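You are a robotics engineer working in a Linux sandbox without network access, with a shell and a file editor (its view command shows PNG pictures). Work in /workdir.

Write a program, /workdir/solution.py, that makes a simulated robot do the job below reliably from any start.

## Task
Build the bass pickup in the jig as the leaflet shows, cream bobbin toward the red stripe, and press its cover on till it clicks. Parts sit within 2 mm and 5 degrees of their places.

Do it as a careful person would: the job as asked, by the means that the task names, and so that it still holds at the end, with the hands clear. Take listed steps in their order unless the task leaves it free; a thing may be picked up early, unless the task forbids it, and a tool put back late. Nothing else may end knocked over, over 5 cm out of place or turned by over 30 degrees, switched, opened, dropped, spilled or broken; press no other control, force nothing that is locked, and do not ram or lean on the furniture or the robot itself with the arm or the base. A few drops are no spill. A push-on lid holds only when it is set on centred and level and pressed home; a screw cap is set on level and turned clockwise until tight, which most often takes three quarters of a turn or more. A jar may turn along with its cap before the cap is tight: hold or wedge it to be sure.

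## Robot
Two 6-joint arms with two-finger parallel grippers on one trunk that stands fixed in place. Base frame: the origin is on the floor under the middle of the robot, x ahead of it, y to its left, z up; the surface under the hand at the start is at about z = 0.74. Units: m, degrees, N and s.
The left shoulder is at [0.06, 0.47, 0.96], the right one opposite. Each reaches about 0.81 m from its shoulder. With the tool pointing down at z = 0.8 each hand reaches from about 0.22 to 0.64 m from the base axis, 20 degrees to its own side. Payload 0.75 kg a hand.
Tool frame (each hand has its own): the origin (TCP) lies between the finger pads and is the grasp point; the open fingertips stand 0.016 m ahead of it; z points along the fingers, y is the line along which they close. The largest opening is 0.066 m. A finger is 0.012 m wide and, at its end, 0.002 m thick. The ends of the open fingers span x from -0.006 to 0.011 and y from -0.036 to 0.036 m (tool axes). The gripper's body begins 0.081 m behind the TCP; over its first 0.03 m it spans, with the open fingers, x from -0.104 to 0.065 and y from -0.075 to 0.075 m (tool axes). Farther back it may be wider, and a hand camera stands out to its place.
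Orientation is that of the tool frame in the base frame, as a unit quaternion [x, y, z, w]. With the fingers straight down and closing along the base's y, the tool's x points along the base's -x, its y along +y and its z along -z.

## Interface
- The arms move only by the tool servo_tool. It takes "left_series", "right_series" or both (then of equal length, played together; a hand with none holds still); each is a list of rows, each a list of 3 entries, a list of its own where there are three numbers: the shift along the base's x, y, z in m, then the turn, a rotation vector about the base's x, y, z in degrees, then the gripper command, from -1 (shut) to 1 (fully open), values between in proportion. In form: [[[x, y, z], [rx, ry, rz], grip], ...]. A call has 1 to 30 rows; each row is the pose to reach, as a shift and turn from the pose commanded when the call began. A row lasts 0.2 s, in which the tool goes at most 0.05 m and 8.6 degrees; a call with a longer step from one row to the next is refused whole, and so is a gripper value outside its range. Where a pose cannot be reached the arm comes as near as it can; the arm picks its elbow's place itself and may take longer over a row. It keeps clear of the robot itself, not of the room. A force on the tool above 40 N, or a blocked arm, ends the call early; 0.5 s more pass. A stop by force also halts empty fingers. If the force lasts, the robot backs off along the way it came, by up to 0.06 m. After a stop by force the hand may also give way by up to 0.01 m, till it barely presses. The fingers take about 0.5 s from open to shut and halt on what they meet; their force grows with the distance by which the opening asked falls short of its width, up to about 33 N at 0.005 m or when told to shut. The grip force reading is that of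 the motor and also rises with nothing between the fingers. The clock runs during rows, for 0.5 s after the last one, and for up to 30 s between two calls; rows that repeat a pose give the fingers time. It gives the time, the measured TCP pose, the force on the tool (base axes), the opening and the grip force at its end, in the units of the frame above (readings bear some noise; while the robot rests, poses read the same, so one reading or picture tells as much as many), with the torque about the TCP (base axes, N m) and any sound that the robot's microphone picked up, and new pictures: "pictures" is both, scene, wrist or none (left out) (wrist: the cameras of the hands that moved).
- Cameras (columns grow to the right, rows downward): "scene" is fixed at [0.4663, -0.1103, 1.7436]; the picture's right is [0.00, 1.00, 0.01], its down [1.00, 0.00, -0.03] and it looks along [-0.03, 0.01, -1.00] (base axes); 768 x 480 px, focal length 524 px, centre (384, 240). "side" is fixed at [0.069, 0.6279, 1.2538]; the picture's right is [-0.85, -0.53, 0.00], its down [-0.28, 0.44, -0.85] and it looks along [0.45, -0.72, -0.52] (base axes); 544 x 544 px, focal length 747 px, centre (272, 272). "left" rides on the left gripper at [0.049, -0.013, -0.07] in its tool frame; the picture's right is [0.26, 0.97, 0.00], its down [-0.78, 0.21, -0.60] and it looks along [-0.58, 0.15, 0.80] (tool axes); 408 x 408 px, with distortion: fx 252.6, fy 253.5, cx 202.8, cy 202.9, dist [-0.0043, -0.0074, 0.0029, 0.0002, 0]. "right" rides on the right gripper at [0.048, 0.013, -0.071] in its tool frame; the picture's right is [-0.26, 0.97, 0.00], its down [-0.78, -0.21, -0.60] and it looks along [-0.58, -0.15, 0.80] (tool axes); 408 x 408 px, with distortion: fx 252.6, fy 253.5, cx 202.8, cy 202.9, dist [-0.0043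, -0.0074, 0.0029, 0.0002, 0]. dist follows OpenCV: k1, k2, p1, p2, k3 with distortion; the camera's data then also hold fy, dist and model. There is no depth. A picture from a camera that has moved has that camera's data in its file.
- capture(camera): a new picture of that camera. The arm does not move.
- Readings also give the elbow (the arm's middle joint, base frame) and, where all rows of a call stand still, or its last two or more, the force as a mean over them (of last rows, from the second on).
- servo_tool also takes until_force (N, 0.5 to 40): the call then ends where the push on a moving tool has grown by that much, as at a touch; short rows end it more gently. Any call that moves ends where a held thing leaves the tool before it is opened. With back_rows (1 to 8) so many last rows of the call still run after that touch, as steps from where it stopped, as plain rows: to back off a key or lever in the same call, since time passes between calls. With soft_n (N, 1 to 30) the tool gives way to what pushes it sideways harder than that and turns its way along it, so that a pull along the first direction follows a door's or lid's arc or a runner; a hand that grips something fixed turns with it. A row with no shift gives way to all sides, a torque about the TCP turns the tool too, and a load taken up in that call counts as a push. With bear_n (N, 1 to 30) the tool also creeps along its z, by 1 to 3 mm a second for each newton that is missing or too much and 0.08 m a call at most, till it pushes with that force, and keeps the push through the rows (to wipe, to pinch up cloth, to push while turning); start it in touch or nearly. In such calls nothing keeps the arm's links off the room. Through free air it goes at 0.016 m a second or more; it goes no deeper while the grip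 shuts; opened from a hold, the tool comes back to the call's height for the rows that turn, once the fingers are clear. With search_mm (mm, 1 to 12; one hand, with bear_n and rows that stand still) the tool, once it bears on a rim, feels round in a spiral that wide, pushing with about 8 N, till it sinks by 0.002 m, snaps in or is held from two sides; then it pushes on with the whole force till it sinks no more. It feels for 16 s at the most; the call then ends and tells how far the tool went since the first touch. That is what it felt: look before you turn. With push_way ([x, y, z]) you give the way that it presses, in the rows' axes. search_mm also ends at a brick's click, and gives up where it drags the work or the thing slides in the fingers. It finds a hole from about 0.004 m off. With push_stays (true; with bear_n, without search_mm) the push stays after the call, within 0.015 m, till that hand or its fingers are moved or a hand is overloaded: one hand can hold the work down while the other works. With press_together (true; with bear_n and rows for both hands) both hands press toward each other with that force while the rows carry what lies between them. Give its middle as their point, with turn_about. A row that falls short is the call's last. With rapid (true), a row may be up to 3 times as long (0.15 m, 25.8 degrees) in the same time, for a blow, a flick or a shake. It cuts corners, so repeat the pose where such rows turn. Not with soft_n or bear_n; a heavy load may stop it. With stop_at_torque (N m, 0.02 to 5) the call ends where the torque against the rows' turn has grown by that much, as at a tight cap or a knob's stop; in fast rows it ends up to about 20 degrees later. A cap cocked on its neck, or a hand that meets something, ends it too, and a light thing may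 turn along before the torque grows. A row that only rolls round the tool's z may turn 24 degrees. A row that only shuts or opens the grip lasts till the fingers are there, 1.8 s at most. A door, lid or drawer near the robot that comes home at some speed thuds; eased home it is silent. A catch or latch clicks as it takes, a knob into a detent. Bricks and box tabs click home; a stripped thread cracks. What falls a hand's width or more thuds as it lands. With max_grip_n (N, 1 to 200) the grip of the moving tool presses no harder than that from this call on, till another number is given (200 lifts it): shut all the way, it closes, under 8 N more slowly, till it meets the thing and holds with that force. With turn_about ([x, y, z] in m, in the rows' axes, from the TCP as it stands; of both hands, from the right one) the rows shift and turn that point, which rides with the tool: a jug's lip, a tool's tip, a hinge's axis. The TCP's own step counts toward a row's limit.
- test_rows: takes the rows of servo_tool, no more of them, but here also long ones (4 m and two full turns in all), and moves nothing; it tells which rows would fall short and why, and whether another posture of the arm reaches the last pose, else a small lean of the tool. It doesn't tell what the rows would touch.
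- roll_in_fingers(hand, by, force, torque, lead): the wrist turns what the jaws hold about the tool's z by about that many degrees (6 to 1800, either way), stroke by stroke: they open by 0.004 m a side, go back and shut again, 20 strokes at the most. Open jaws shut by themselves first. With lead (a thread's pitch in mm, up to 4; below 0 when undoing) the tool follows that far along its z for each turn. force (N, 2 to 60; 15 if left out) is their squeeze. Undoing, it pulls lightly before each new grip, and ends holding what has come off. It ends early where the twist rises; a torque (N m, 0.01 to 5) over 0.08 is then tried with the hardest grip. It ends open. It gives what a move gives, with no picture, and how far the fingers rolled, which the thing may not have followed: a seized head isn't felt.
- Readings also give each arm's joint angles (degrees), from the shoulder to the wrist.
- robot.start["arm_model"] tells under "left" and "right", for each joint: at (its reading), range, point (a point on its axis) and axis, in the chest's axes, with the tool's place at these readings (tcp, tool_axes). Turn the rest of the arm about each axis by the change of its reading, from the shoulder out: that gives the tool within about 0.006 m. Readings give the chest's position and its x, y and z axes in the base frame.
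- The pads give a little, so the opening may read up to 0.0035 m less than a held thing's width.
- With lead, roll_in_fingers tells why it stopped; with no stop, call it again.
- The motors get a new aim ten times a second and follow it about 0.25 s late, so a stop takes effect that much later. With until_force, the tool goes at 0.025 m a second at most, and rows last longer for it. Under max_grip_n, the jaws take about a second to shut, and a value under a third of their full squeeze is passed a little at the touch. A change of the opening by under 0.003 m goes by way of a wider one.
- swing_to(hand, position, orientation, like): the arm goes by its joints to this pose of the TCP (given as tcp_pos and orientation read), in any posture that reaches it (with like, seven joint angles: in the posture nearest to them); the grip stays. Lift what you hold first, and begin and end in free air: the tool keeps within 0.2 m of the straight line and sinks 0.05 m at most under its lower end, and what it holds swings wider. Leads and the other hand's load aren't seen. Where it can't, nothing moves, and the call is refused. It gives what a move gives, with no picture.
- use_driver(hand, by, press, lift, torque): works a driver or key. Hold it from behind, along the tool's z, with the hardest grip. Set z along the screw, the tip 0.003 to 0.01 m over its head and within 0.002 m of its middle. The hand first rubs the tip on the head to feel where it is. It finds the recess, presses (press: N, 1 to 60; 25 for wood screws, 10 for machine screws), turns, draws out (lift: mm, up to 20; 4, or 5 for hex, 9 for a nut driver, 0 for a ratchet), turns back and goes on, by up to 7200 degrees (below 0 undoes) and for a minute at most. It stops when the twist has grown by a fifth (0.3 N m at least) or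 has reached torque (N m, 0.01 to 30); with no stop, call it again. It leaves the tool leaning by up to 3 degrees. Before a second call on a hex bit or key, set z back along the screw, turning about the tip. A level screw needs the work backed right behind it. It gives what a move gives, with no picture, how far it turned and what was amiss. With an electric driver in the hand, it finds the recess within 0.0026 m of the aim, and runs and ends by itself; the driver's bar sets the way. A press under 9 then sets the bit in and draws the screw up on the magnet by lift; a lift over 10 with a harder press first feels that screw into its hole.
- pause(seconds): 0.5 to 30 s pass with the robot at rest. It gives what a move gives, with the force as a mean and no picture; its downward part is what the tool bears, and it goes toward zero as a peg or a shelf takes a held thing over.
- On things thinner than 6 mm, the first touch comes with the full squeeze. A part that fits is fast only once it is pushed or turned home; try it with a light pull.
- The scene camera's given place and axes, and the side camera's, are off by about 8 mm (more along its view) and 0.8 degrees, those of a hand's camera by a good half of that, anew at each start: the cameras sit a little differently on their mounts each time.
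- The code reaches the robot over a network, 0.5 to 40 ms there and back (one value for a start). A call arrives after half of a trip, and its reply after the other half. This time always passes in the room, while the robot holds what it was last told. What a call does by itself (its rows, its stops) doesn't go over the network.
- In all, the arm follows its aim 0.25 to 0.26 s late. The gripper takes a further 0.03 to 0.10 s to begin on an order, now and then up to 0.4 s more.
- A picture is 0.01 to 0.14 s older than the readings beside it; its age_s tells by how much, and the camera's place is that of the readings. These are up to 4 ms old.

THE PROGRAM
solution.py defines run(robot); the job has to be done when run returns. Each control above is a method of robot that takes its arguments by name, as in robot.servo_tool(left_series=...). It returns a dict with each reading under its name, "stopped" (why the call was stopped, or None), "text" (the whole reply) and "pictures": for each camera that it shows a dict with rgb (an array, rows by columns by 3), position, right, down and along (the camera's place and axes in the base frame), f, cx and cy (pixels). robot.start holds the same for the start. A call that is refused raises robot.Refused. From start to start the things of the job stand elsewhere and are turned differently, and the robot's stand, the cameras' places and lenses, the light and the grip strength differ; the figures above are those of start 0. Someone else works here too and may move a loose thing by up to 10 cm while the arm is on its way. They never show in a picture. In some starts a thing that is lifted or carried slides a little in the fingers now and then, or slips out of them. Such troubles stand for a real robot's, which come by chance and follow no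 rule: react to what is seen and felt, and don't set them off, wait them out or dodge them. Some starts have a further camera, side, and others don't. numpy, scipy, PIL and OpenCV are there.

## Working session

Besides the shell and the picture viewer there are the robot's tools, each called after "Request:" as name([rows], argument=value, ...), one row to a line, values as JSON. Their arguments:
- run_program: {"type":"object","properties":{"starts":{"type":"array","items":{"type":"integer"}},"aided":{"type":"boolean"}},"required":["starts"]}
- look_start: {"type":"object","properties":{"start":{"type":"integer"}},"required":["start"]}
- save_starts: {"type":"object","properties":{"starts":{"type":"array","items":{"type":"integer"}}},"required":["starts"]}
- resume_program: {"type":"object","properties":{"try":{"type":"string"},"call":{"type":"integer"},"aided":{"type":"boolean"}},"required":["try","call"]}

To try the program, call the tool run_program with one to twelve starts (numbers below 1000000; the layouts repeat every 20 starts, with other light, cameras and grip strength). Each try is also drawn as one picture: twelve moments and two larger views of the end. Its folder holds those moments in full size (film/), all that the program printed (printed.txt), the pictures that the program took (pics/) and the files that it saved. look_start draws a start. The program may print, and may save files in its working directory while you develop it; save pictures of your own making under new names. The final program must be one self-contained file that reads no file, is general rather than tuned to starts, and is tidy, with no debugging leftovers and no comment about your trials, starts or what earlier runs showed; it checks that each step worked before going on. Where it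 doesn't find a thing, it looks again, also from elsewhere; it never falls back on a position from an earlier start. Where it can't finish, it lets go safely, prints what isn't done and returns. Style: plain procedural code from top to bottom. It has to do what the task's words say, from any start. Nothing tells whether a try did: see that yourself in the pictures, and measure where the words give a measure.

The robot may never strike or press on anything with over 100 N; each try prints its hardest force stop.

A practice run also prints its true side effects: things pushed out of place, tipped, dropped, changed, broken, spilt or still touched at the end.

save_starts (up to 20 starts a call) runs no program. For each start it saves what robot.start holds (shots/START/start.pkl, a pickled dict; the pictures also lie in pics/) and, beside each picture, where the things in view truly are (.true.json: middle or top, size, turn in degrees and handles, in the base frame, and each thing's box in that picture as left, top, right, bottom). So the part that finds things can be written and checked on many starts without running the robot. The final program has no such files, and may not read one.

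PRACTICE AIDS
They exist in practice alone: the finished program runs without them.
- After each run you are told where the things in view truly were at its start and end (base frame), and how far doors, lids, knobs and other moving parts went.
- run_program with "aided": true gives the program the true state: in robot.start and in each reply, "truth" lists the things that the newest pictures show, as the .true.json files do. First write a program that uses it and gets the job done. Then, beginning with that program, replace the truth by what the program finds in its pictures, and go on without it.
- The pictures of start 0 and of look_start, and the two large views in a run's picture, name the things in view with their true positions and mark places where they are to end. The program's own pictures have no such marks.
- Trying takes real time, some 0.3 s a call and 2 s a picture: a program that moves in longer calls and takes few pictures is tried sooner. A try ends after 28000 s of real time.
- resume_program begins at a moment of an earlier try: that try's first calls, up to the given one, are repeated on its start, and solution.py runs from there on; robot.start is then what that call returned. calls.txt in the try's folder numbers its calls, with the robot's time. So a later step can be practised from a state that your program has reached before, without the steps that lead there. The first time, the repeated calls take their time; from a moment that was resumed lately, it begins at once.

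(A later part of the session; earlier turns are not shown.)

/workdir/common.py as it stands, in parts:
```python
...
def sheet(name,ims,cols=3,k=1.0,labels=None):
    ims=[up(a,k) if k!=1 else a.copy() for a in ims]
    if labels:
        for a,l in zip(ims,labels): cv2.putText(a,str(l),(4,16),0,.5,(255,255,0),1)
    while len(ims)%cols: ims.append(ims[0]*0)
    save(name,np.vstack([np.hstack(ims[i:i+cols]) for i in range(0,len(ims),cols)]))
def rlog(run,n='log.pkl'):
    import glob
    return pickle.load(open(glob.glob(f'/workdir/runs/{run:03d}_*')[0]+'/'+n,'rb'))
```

```bash
cd /workdir; cut -c1-200 runs/004_start17/printed.txt | grep -v '^ ' ; cat > sh.py <<'E'
import sys,re
from common import *
L=[l for l in rlog(int(sys.argv[1])) if l['r'].get('pictures') and re.fullmatch(sys.argv[2],l['tag']) and l['h'] in l['r']['pictures']]
sheet(sys.argv[5] if len(sys.argv)>5 else 'a',[l['r']['pictures'][l['h']]['rgb'] for l in L],int(sys.argv[3]),float(sys.argv[4]),[l['tag'] for l in L])
E
python3 sh.py 4 'plate.*' 4 1
```

```text
scene right t 4.5 cmd [ 0.25 -0.5   1.  ] err mm [4.4 2.9 1.9] rot [0.8  0.11 0.11] F [3.5, -0.4, 1.7] w 0.066 0.0 q [-8.7, -30.1, 0.0, 129.3, 0.8, 81.1, -9.0] None
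plate0 right t 7.3 cmd [ 0.3052 -0.232   0.802 ] err mm [-5.9 -4.3  5.6] rot [0.11 0.   0.  ] F [-3.8, -3.4, 1.8] w 0.066 0.1 q [44.3, 15.4, 0.0, 123.5, 0.2, 41.1, 44.1] None
plate1 right t 9.7 cmd [ 0.3363 -0.2342  0.801 ] err mm [-3.6 -2.6  4. ] rot [ 0.12 -0.51 -0.5 ] F [-6.0, -3.3, 1.1] w 0.066 0.1 q [33.2, 30.4, 0.0, 102.0, 14.3, 69.1, 25.8] None
plate2 right t 12.4 cmd [ 0.2889 -0.2305  0.8002] err mm [-3.5 -5.6 -2.4] rot [-0.72  0.36  0.28] F [3.5, 4.4, -2.8] w 0.066 0.0 q [50.8, 13.6, 0.0, 130.5, -15.1, 31.3, 63.1] None
plate3 right t 15.3 cmd [ 0.3157 -0.2639  0.794 ] err mm [-4.  -2.2  4.9] rot [0.68 0.16 0.03] F [-4.6, -2.3, 1.8] w 0.066 0.1 q [38.6, 15.3, 0.0, 126.2, 1.0, 38.3, -7.3] None
plate4 right t 18.2 cmd [ 0.3405 -0.282   0.794 ] err mm [-5.1 -3.5  4.5] rot [ 0.16  1.62 -0.16] F [-4.1, -1.7, 2.3] w 0.066 0.1 q [33.2, 17.0, 0.0, 123.5, 1.6, 40.8, -57.9] None
plate5 right t 20.6 cmd [ 0.342  -0.2558  0.7962] err mm [-2.4 -2.6  4.2] rot [ 0.82  1.23 -0.44] F [-4.0, -4.6, 1.0] w 0.066 0.1 q [45.9, 28.7, 0.0, 106.4, -17.4, 64.8, -33.7] None
plate6 right t 23.7 cmd [ 0.3709 -0.2773  0.794 ] err mm [-2.7 -1.5 -2.1] rot [-0.95  2.5  -0.18] F [4.5, 3.9, -0.7] w 0.066 0.1 q [31.5, 22.6, 0.0, 115.3, 0.6, 44.6, -103.8] None
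plate7 right t 26.6 cmd [ 0.389  -0.2525  0.794 ] err mm [-3.9 -3.6  4.3] rot [-1.37  1.83 -0.34] F [-2.6, -2.7, 1.5] w 0.066 0.0 q [33.5, 25.1, 0.0, 108.9, -0.3, 48.2, -146.0] None
plate8 right t 30.7 cmd [ 0.3375 -0.3041  0.8002] err mm [-3.2 -1.4 -2.6] rot [-0.01  2.62  0.72] F [5.3, 3.6, -3.5] w 0.066 0.0 q [24.7, 14.6, 0.0, 128.9, 17.4, 36.0, -80.0] None
plate9 right t 34.8 cmd [ 0.282 -0.226  0.834] err mm [-1.9 -4.2  3.5] rot [ 0.57 -0.46  0.  ] F [-3.6, -3.8, -0.3] w 0.066 0.1 q [47.4, 9.3, 0.0, 124.8, 0.1, 45.1, 47.3] None
plate10 right t 36.9 cmd [ 0.3291 -0.2087  0.794 ] err mm [-5.1 -4.2  2.5] rot [-0.85 -0.27  0.59] F [-3.5, -4.2, 2.7] w 0.066 0.1 q [44.7, 21.7, 0.0, 115.6, -1.1, 43.1, 90.0] None
plate11 right t 39.8 cmd [ 0.3595 -0.204   0.794 ] err mm [-5.1 -4.2  3.5] rot [-1.7   0.24  0.32] F [-4.6, -3.4, 1.6] w 0.066 0.1 q [42.2, 25.4, 0.0, 108.6, -1.5, 47.3, 132.7] None
plate12 right t 42.1 cmd [ 0.358  -0.2258  0.7949] err mm [-4.4 -0.8 -4.3] rot [-1.93  0.64  0.11] F [4.4, 3.2, -2.8] w 0.066 0.1 q [31.5, 21.2, 0.0, 121.2, 30.6, 32.2, 96.2] None
rack0 right t 44.5 cmd [ 0.481  -0.3224  0.8239] err mm [-2.3  2.   3.5] rot [-1.12 -0.09 -0.43] F [-6.7, -0.8, 0.9] w 0.066 0.2 q [11.5, 27.0, 0.0, 100.8, 24.2, 50.8, 86.7] None
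rack1 right t 46.1 cmd [ 0.484  -0.2886  0.828 ] err mm [-1.8 -2.1  3.5] rot [-0.97 -0.    0.16] F [-6.5, -3.2, 1.2] w 0.066 0.0 q [23.4, 30.7, 0.0, 90.8, -1.1, 59.0, 113.8] None
rack2 right t 49.4 cmd [ 0.402 -0.328  0.844] err mm [-3.2 -1.2 -7. ] rot [-0.23  1.38 -0.11] F [5.9, 2.4, -1.9] w 0.066 0.1 q [22.4, 16.6, 0.0, 113.6, 0.5, 51.2, 22.2] None
rack3 right t 50.8 cmd [ 0.4415 -0.334   0.8217] err mm [-4.3 -0.8  2.6] rot [ 0.41 -0.41 -0.4 ] F [-6.7, -2.2, -0.2] w 0.066 0.0 q [17.4, 30.1, 0.0, 94.9, 5.1, 68.9, 15.2] None
rack4 right t 54.1 cmd [ 0.4575 -0.3956  0.82  ] err mm [-5.8  0.2 -7.1] rot [ 0.41  3.32 -0.16] F [5.3, 1.6, -1.8] w 0.066 0.1 q [10.2, 25.1, 0.0, 105.2, 1.2, 53.0, -80.4] None
cover0 right t 55.6 cmd [ 0.4745 -0.3136  0.82  ] err mm [-4.7 -3.5  5.4] rot [0.57 1.7  0.  ] F [-5.3, -1.9, 1.2] w 0.066 0.0 q [19.9, 28.4, 0.0, 96.2, 1.3, 56.8, -70.9] None
cover1 right t 57.8 cmd [ 0.4475 -0.2869  0.812 ] err mm [-4.  -2.6 -5.3] rot [0.51 1.45 0.18] F [4.5, 2.2, -1.6] w 0.066 0.0 q [24.7, 28.4, 0.0, 100.7, 1.3, 52.1, -21.2] None
cover2 right t 60.7 cmd [ 0.4364 -0.2505  0.82  ] err mm [-5.3 -4.2  0.6] rot [0.   0.34 0.23] F [-4.9, -3.7, 0.2] w 0.066 0.0 q [30.1, 27.1, 0.0, 99.7, 0.2, 53.5, 29.7] None
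cover3 right t 62.0 cmd [ 0.462  -0.2535  0.8124] err mm [-2.7 -0.9  1.8] rot [ 0.2  -0.52 -0.26] F [-6.0, -3.3, 1.5] w 0.066 0.0 q [25.5, 39.4, 0.0, 79.9, 6.7, 73.9, 23.1] None
cover4 right t 64.9 cmd [ 0.4631 -0.2235  0.812 ] err mm [ -5.3  -4.3 -13. ] rot [-1.37  1.19  0.18] F [6.9, 4.3, -1.9] w 0.066 0.1 q [31.6, 35.9, 0.0, 88.5, -0.6, 57.4, 76.7] None
cover5 right t 67.8 cmd [ 0.498  -0.2182  0.812 ] err mm [-6.6 -1.6  1.8] rot [-1.38 -0.08  0.32] F [-6.7, -3.5, 0.2] w 0.066 0.1 q [30.6, 39.3, 0.0, 78.7, -1.3, 62.6, 120.8] None
cover6 right t 70.2 cmd [ 0.4965 -0.2484  0.8159] err mm [ -5.9  -1.6 -15. ] rot [-1.74  1.98 -0.31] F [7.8, 2.2, -2.0] w 0.066 0.1 q [17.9, 35.5, 0.0, 92.7, 30.1, 50.2, 89.3] None
jig0 right t 72.5 cmd [ 0.4815 -0.1324  0.8209] err mm [-4.7 -3.9 -0.9] rot [-1.51  0.4  -0.33] F [-5.9, -3.8, 0.6] w 0.066 0.1 q [31.3, 38.3, 0.0, 82.9, 26.9, 49.6, 105.7] None
jig1 right t 73.9 cmd [ 0.492  -0.1192  0.8888] err mm [ -6.7  -3.5 -23.6] rot [-2.65  2.09 -0.45] F [-1.8, -1.7, -3.3] w 0.066 0.0 q [32.2, 37.8, 0.0, 73.9, 23.1, 59.6, 112.8] None
jig2 right t 75.2 cmd [ 0.486  -0.1041  0.8417] err mm [-4.4 -2.8 -0.9] rot [-1.16 -0.23 -0.18] F [-7.2, -6.3, 1.0] w 0.066 0.0 q [38.3, 44.2, 0.0, 64.2, 7.4, 66.1, 125.7] None
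jig3 right t 76.6 cmd [ 0.4792 -0.1312  0.8051] err mm [ -8.8  -2.9 -18.1] rot [-2.75  1.65 -0.04] F [6.8, 5.8, -1.9] w 0.066 0.1 q [33.7, 42.7, 0.0, 80.2, 19.9, 50.4, 112.1] None
jig4 right t 79.0 cmd [ 0.461  -0.0939  0.8595] err mm [-2.6 -3.5 -2.8] rot [-0.79 -0.25 -0.47] F [-8.1, -6.9, -0.8] w 0.066 0.0 q [39.8, 43.8, 0.0, 61.9, 9.5, 73.1, 97.5] None
jig5 right t 80.8 cmd [ 0.4216 -0.0983  0.849 ] err mm [ -4.4  -5.3 -18. ] rot [-1.99  1.01 -0.16] F [6.6, 7.6, -0.8] w 0.066 0.0 q [46.0, 41.2, 0.0, 71.5, -0.7, 69.4, 76.3] None
jig6 right t 82.5 cmd [ 0.3896 -0.13    0.8358] err mm [ -2.3  -5.2 -12.3] rot [-1.36  1.05 -0.23] F [4.6, 5.9, -2.2] w 0.066 0.1 q [48.9, 30.2, 0.0, 94.1, -9.8, 51.3, 54.8] None
jig7 right t 83.7 cmd [ 0.4063 -0.1345  0.8097] err mm [-0.3  1.4  7.9] rot [ 0.45 -0.51  0.06] F [1.4, 1.4, 2.1] w 0.066 0.0 q [48.9, 30.5, 0.0, 95.9, -16.4, 44.1, 59.7] None
jig8 right t 85.9 cmd [ 0.3285 -0.121   0.8536] err mm [-2.  -0.4 -9.7] rot [-1.08  0.19  0.16] F [3.9, 6.2, -2.7] w 0.066 0.0 q [60.5, 21.9, 0.0, 105.9, -24.9, 45.7, 76.7] None
jig9 right t 88.1 cmd [ 0.3972 -0.1977  0.8284] err mm [-4.  -3.3 -2.4] rot [0.79 0.77 0.21] F [-1.4, -1.2, -0.7] w 0.066 0.0 q [37.5, 19.7, 0.0, 113.0, 5.6, 32.8, -11.9] None
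jig10 right t 90.2 cmd [ 0.4595 -0.2127  0.8097] err mm [-4.1 -2.3  0.7] rot [0.37 1.36 0.26] F [-5.7, -3.0, 1.2] w 0.066 0.0 q [26.8, 31.8, 0.0, 95.2, 19.0, 48.8, -75.3] None
jig11 right t 92.3 cmd [ 0.452  -0.2635  0.8215] err mm [ -6.6  -1.1 -10.2] rot [0.   3.01 0.67] F [5.8, 2.2, -1.9] w 0.066 0.1 q [17.0, 28.2, 0.0, 104.6, 34.3, 48.1, -96.5] None
jig12 right t 93.8 cmd [ 0.455  -0.2225  0.8427] err mm [-1.7 -2.8  1.5] rot [0.76 1.38 0.06] F [-5.9, -4.1, 0.9] w 0.066 0.0 q [29.4, 29.1, 0.0, 91.0, 6.6, 58.5, -63.9] None
jig13 right t 96.0 cmd [ 0.502  -0.1968  0.833 ] err mm [-2.7 -2.2  0.6] rot [-0.4   2.03 -0.28] F [-8.1, -4.4, 0.6] w 0.066 0.0 q [31.4, 41.7, 0.0, 70.1, 0.7, 70.1, -103.6] None
jig14 right t 98.1 cmd [ 0.5284 -0.161   0.833 ] err mm [-3.1 -3.3 -1.6] rot [-1.49  1.83 -0.23] F [-9.5, -6.3, 0.9] w 0.066 0.0 q [33.4, 51.8, 0.0, 51.2, -0.3, 79.3, -146.3] None
jig15 right t 99.7 cmd [ 0.4919 -0.1565  0.8194] err mm [ -5.   -5.2 -18.6] rot [-2.73  3.2  -0.36] F [6.7, 5.5, -3.4] w 0.066 0.0 q [40.7, 39.1, 0.0, 84.0, -17.8, 47.1, -128.3] None
jig16 right t 101.8 cmd [ 0.4998 -0.167   0.8888] err mm [ -2.6  -0.5 -18. ] rot [-2.1   3.21 -0.58] F [5.0, 3.7, -1.9] w 0.066 0.1 q [40.5, 31.3, 0.0, 84.2, -20.4, 50.8, -128.3] None
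jig17 right t 104.5 cmd [ 0.4993 -0.2433  0.889 ] err mm [-3.1 -1.4  1.2] rot [0.07 1.95 0.41] F [-8.0, -3.5, -1.5] w 0.066 0.1 q [27.0, 32.4, 0.0, 75.3, 0.9, 73.9, -93.8] None
g1 right t 110.4 cmd [ 0.35  -0.243  0.85 ] err mm [-3.2 -3.3  2.1] rot [ 0.41 -0.3  -0.31] F [-5.6, -3.1, 0.9] w 0.066 0.0 q [32.1, 23.1, 0.0, 102.0, 11.3, 71.8, 27.0] None
g0.5 right t 112.1 cmd [ 0.35  -0.243  0.85 ] err mm [-3.2 -3.1  2.4] rot [ 0.41 -0.3  -0.31] F [-4.2, -3.0, 0.6] w 0.05 0.1 q [32.1, 23.1, 0.0, 101.9, 11.4, 71.9, 27.0] None
g0 right t 113.9 cmd [ 0.35  -0.243  0.85 ] err mm [-3.3 -2.3  2.3] rot [ 0.3  -0.42 -0.29] F [-4.0, -2.3, -0.1] w 0.033 0.0 q [32.3, 23.1, 0.0, 101.9, 11.2, 72.0, 27.4] None
g-0.35 right t 115.6 cmd [ 0.35  -0.243  0.85 ] err mm [-3.2 -2.2  1.9] rot [ 0.19 -0.3  -0.27] F [-5.0, -3.3, 0.0] w 0.021 0.0 q [32.3, 23.3, 0.0, 101.7, 11.2, 72.0, 27.4] None
g-0.7 right t 117.4 cmd [ 0.35  -0.243  0.85 ] err mm [-3.2 -1.9  1.9] rot [ 0.43 -0.19 -0.19] F [-0.7, -0.5, 1.3] w 0.01 0.0 q [32.2, 23.3, 0.0, 101.7, 11.3, 72.0, 27.3] None
g-1 right t 118.9 cmd [ 0.35  -0.243  0.85 ] err mm [-3.1 -1.9  1.8] rot [ 0.3  -0.3  -0.29] F [-0.4, -0.8, 0.6] w 0.0 25.9 q [32.2, 23.3, 0.0, 101.7, 11.3, 72.0, 27.4] None
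bob0 left t 124.2 cmd [0.3966 0.026  0.8059] err mm [-3.9  7.7  1.6] rot [-0.2   0.3  -0.26] F [-4.2, 8.0, 1.0] w 0.066 0.0 q [57.0, 43.8, 0.0, 72.7, -14.7, 56.0, 64.2] None
bob1 left t 127.0 cmd [0.424  0.0704 0.7984] err mm [-4.7  3.9 -6.1] rot [ 0.21  1.59 -0.03] F [3.5, -4.6, -0.1] w 0.066 0.1 q [47.5, 42.2, 0.0, 78.3, 0.8, 50.8, 2.1] None
bob2 left t 129.9 cmd [0.4605 0.079  0.799 ] err mm [-5.   3.1  2.8] rot [ 0.08  2.03 -0.  ] F [-7.6, 7.4, 1.1] w 0.066 0.1 q [44.0, 52.5, 0.0, 55.7, 1.3, 73.3, -46.4] None
bob3 left t 134.0 cmd [0.4872 0.048  0.7999] err mm [-2.2  5.  -3.4] rot [2.52 1.7  0.91] F [5.3, -4.7, 0.1] w 0.066 0.1 q [49.6, 53.9, 0.0, 56.0, -17.9, 61.2, -122.5] None
SKIP bob4 [0.509  0.0495 0.799 ] None
bob5 left t 138.1 cmd [0.4575 0.1011 0.8052] err mm [ -6.7   6.  -14.3] rot [ 1.31  3.42 -0.87] F [6.7, -5.2, -1.9] w 0.066 0.1 q [39.5, 45.8, 0.0, 71.8, 10.3, 60.1, -56.0] None
bob6 left t 142.2 cmd [0.3757 0.023  0.8104] err mm [-3.3  7.1  2.1] rot [-0.13  0.08 -0.6 ] F [-3.0, 7.5, 0.8] w 0.066 0.0 q [60.9, 40.8, 0.0, 78.7, -21.9, 52.2, 72.6] None
bob7 left t 146.4 cmd [0.478  0.0228 0.7999] err mm [-6.7  4.2  0.9] rot [ 1.7  -0.25 -0.04] F [-4.3, 3.8, 0.7] w 0.066 0.1 q [42.8, 53.5, 0.0, 55.9, 15.4, 58.6, 126.0] None
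SKIP bob8 [0.4795 0.001  0.799 ] None
hold0 left t 148.7 cmd [0.379  0.0315 0.8619] err mm [ -3.1   5.7 -12.6] rot [2.59 0.54 0.23] F [5.2, -6.2, -2.3] w 0.066 0.1 q [49.6, 34.9, 0.0, 81.1, 14.7, 51.7, 132.1] None
hold1 left t 152.0 cmd [0.294 0.048 0.844] err mm [-2.8  5.  -9.7] rot [0.69 0.57 0.69] F [3.9, -6.8, -1.8] w 0.066 0.1 q [60.9, 33.6, 0.0, 84.8, 0.3, 62.5, 61.4] None
hold2 left t 155.4 cmd [0.348  0.1214 0.828 ] err mm [-5.1  4.8 -4.8] rot [1.22 2.67 0.16] F [4.8, -5.4, -1.2] w 0.066 0.0 q [50.0, 30.6, 0.0, 92.8, 1.5, 59.3, -40.7] None
hold3 left t 158.7 cmd [0.3421 0.0555 0.8144] err mm [-5.1  6.1  2.9] rot [-0.34 -0.08  0.06] F [-7.0, 6.7, 0.2] w 0.066 0.0 q [49.7, 46.4, 0.0, 67.0, 15.5, 80.0, 45.3] None
pole0 left t 161.0 cmd [0.4099 0.1412 0.8   ] err mm [-7.1  4.1 -8.8] rot [0.34 1.6  0.23] F [6.4, -5.1, -1.7] w 0.066 0.0 q [43.0, 37.6, 0.0, 87.0, 1.1, 56.8, 42.6] None
pole1 left t 165.1 cmd [0.4532 0.1342 0.8001] err mm [-2.3  2.   7.4] rot [ 1.04 -0.7   0.21] F [1.7, -1.8, 1.8] w 0.066 0.1 q [34.7, 36.2, 0.0, 88.4, 21.5, 45.7, 110.8] None
pole2 left t 169.2 cmd [0.3803 0.1375 0.8047] err mm [-4.7  6.6 -6.5] rot [0.45 1.11 0.06] F [5.1, -5.1, -1.7] w 0.066 0.2 q [50.7, 29.5, 0.0, 102.3, -16.9, 41.0, 62.7] None
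```

View /workdir/v/a.png

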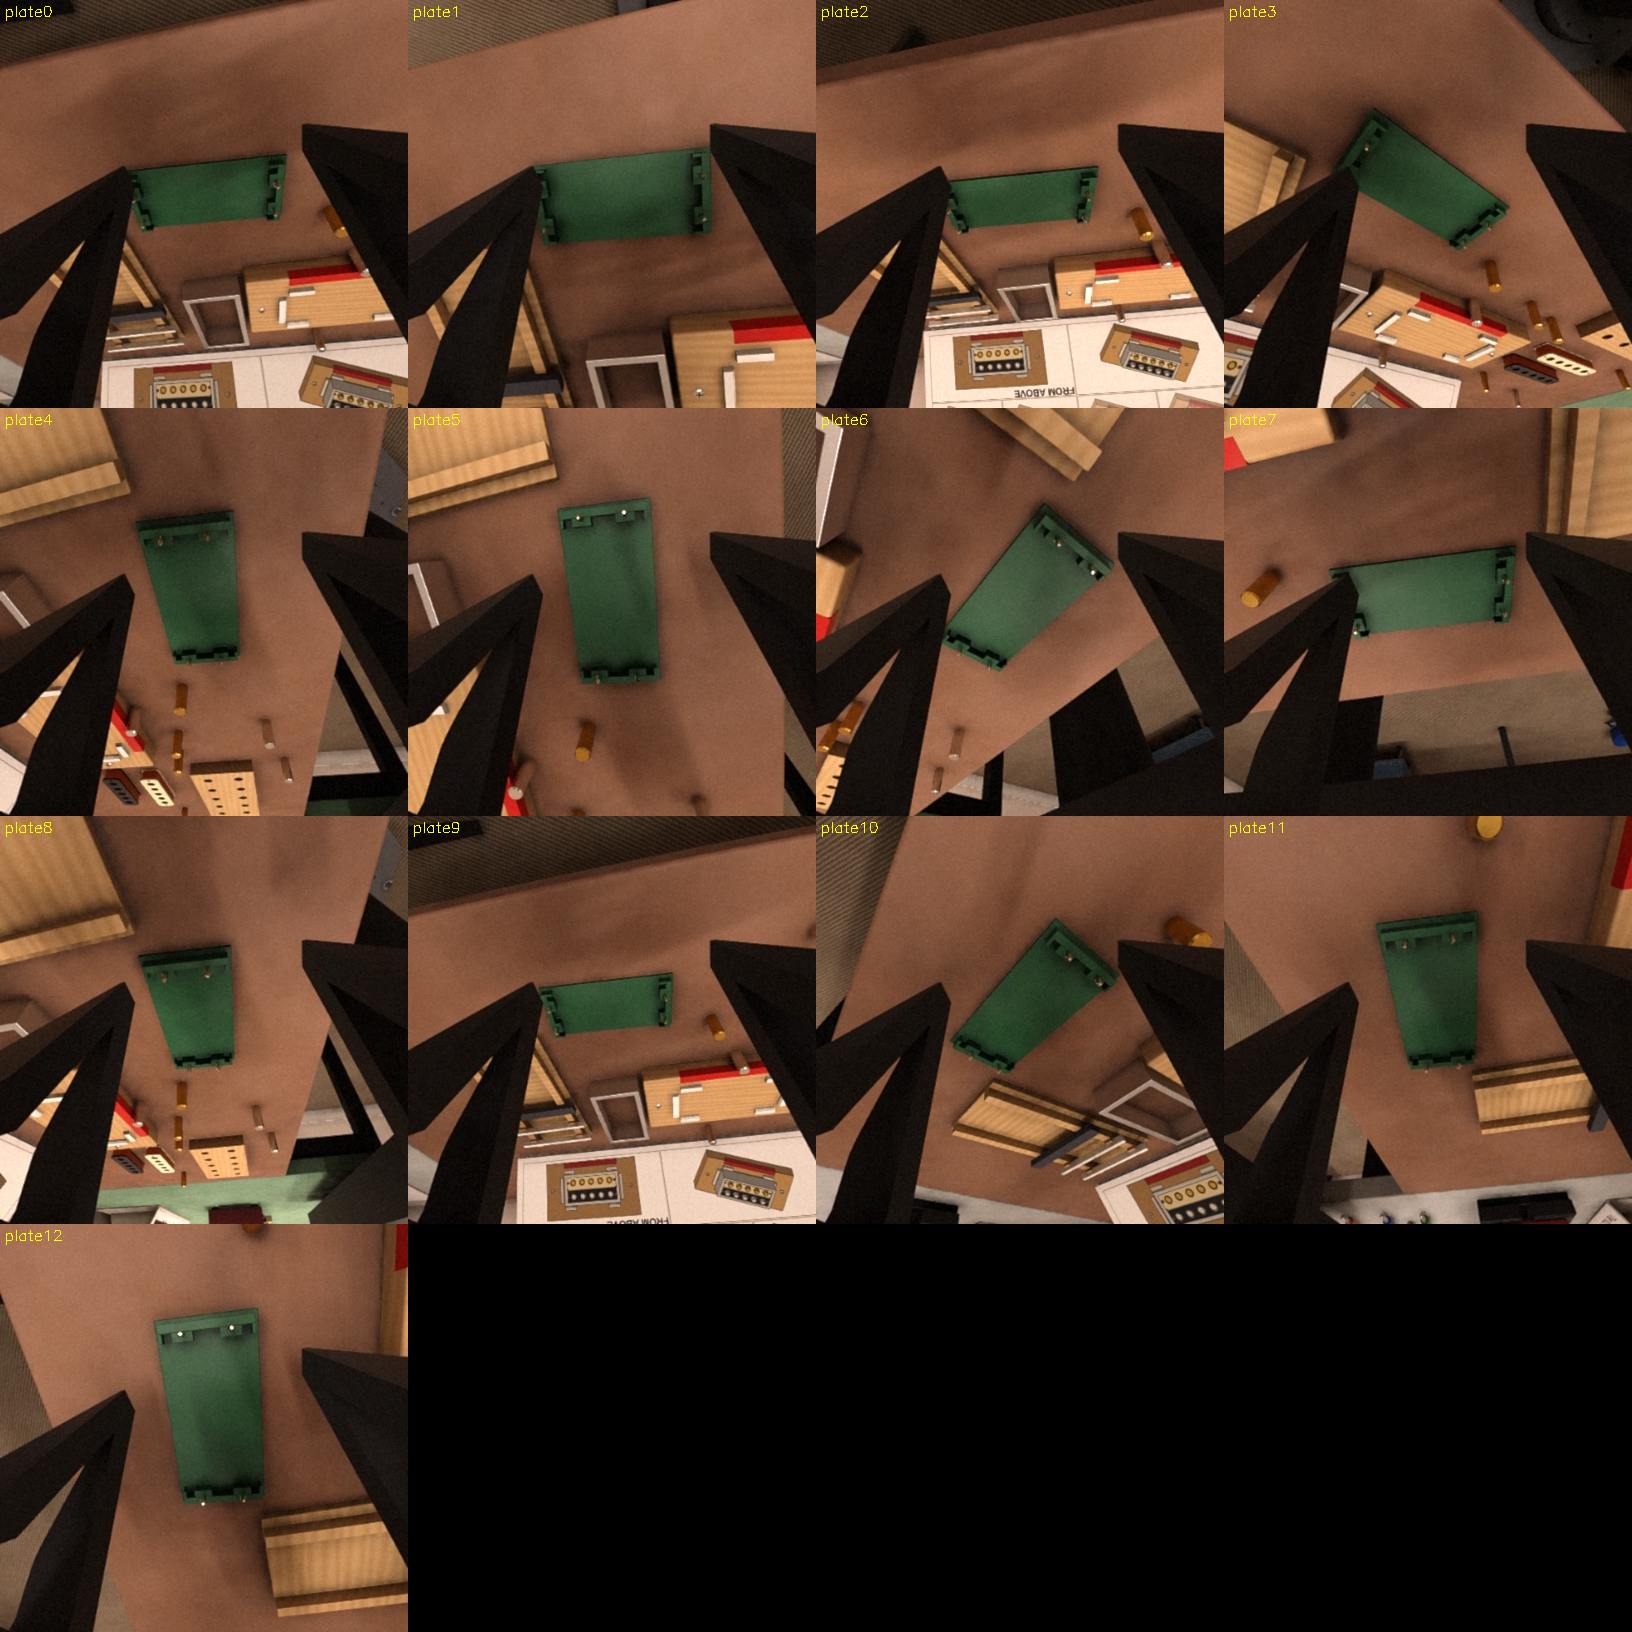

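```bash
cd /workdir; cat >> common.py <<'E'
def bytag(run): return {l['tag']:l for l in rlog(run)}
def pic(l): return l['r']['pictures'][l['h']]
def gam(a,g=0.6): return (255*(a/255.)**g).astype(np.uint8)
E
python3 -c "
from common import *
T=bytag(4)
cr=lambda t,x,y,w=130,h=90: np.clip(pic(T[t])['rgb'][y:y+h,x:x+w].astype(float)*2.0,0,255).astype(np.uint8)
sheet('a',[cr('plate5',135,75),cr('plate5',150,215),cr('plate12',140,70),cr('plate12',160,215),cr('plate6',110,195),cr('plate6',185,90),cr('plate1',230,145),cr('plate4',125,90),cr('plate10',110,195)],3,4)
"; python3 sh.py 4 'rack[013]|cover[036]|jig[03]|bob[37]|hold3|pole1' 4 1 b
```

```text
(no output)
```

View /workdir/v/a.png

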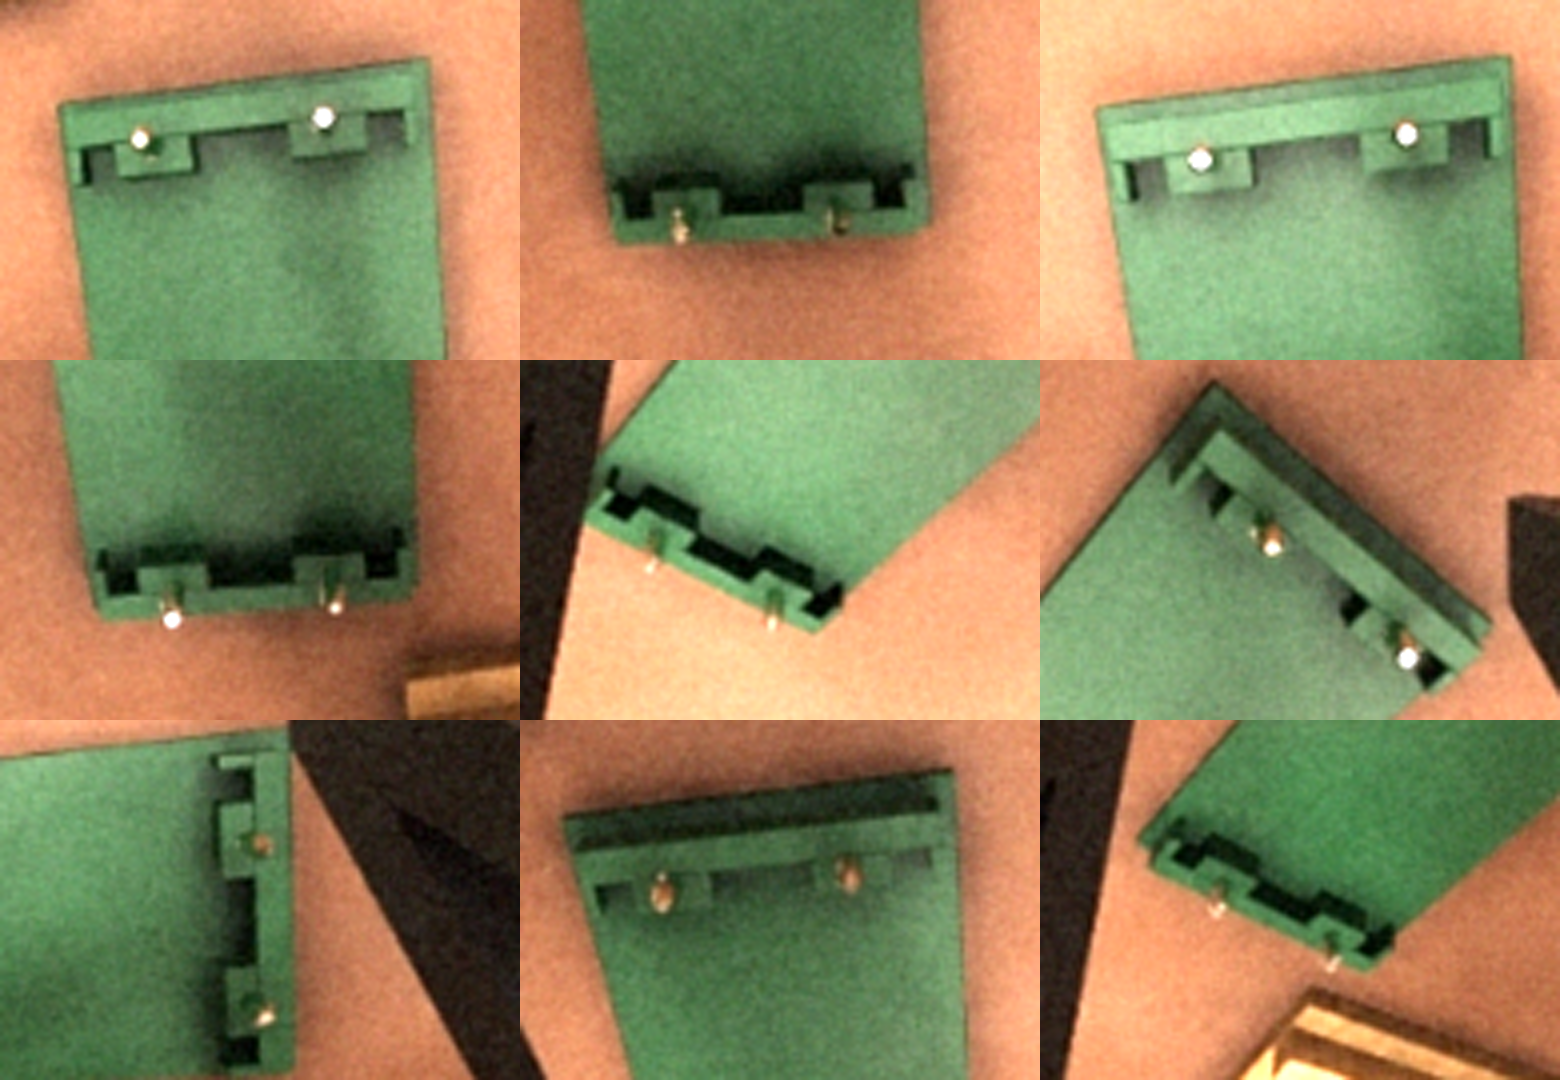

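View /workdir/v/b.png

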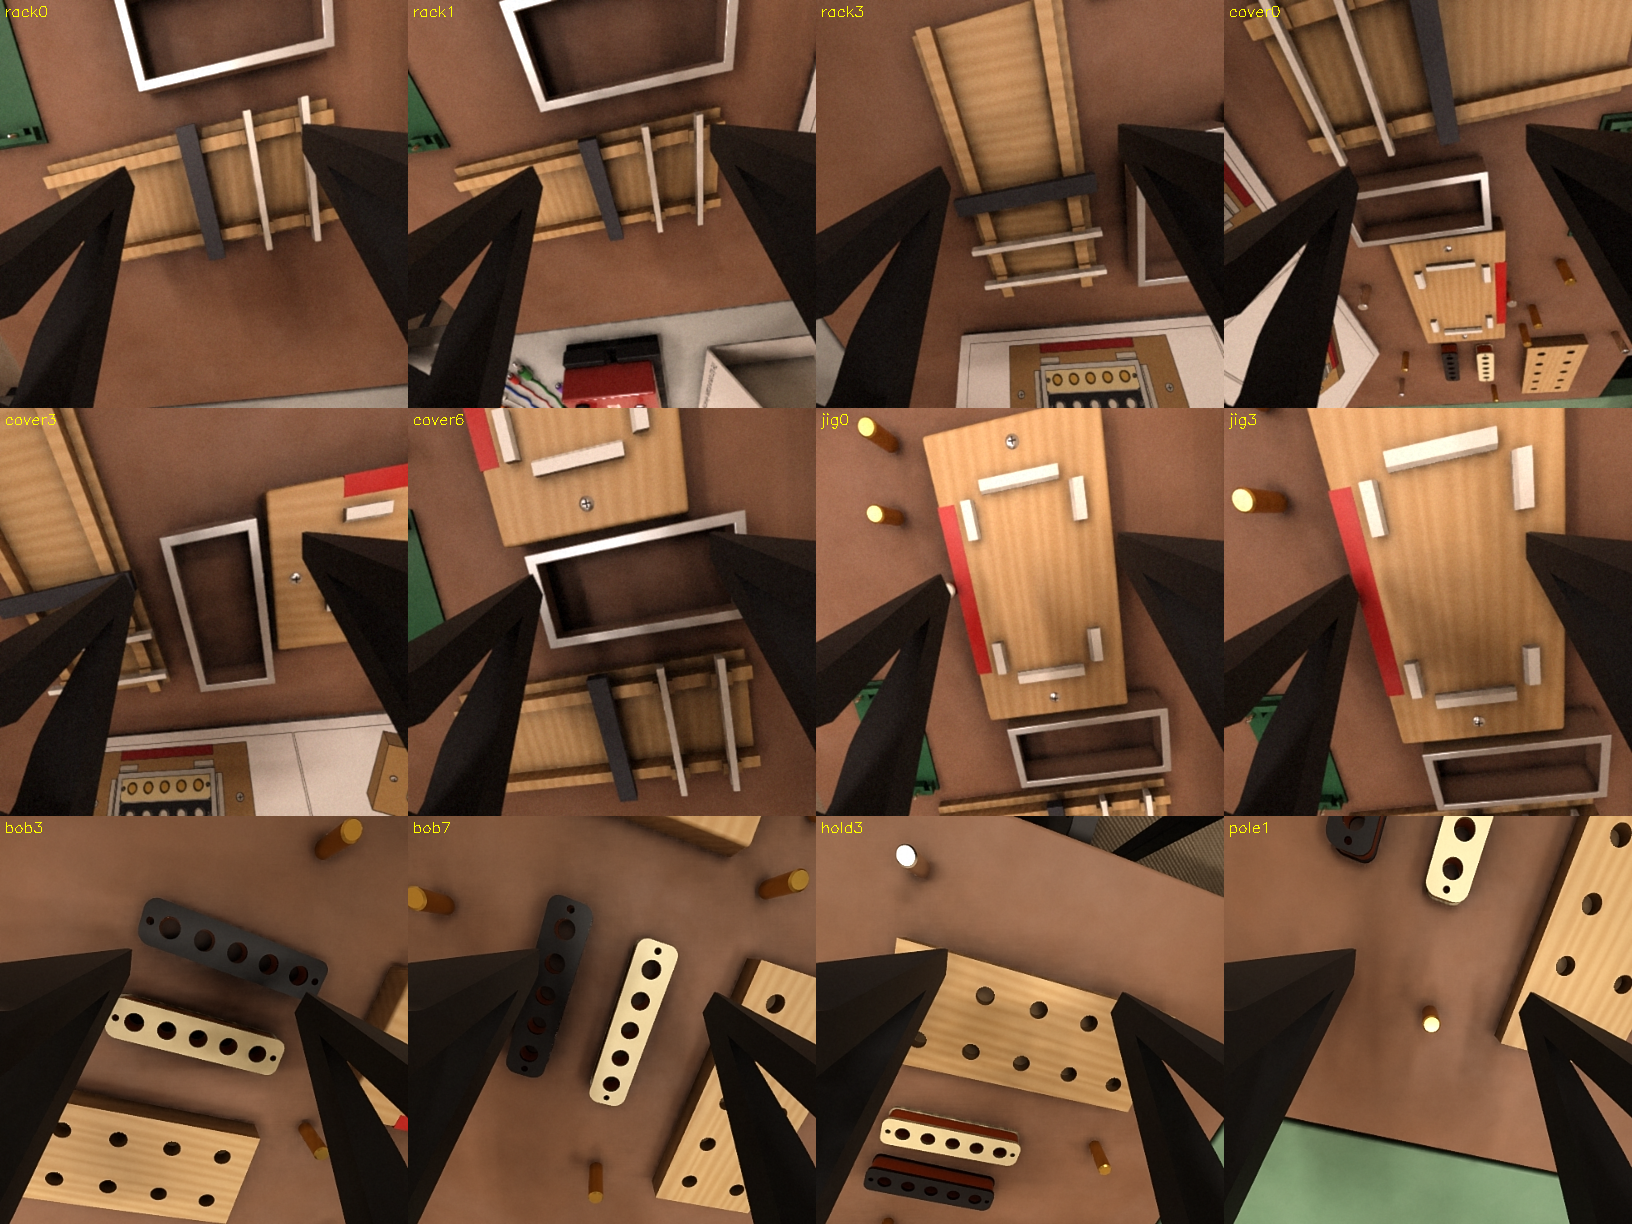

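```bash
cd /workdir; python3 sh.py 4 'jig(1|2|4|7|9|10|11|14|15)|g(0|-0.35|-0.7)' 4 1 b; python3 -c "
from common import *
T=bytag(4)
cr=lambda t,x,y,g=1,w=130,h=100: np.clip(pic(T[t])['rgb'][y:y+h,x:x+w].astype(float)*g,0,255).astype(np.uint8)
sheet('a',[cr('jig3',110,30),cr('jig3',210,10),cr('jig3',170,225),cr('cover6',110,130,1.5),cr('bob3',100,160,1.2),cr('hold3',55,285,1.5),cr('rack3',140,200),cr('cover0',40,80,1.3),cr('bob7',110,70,2)],3,4)
"
```

```text
(no output)
```

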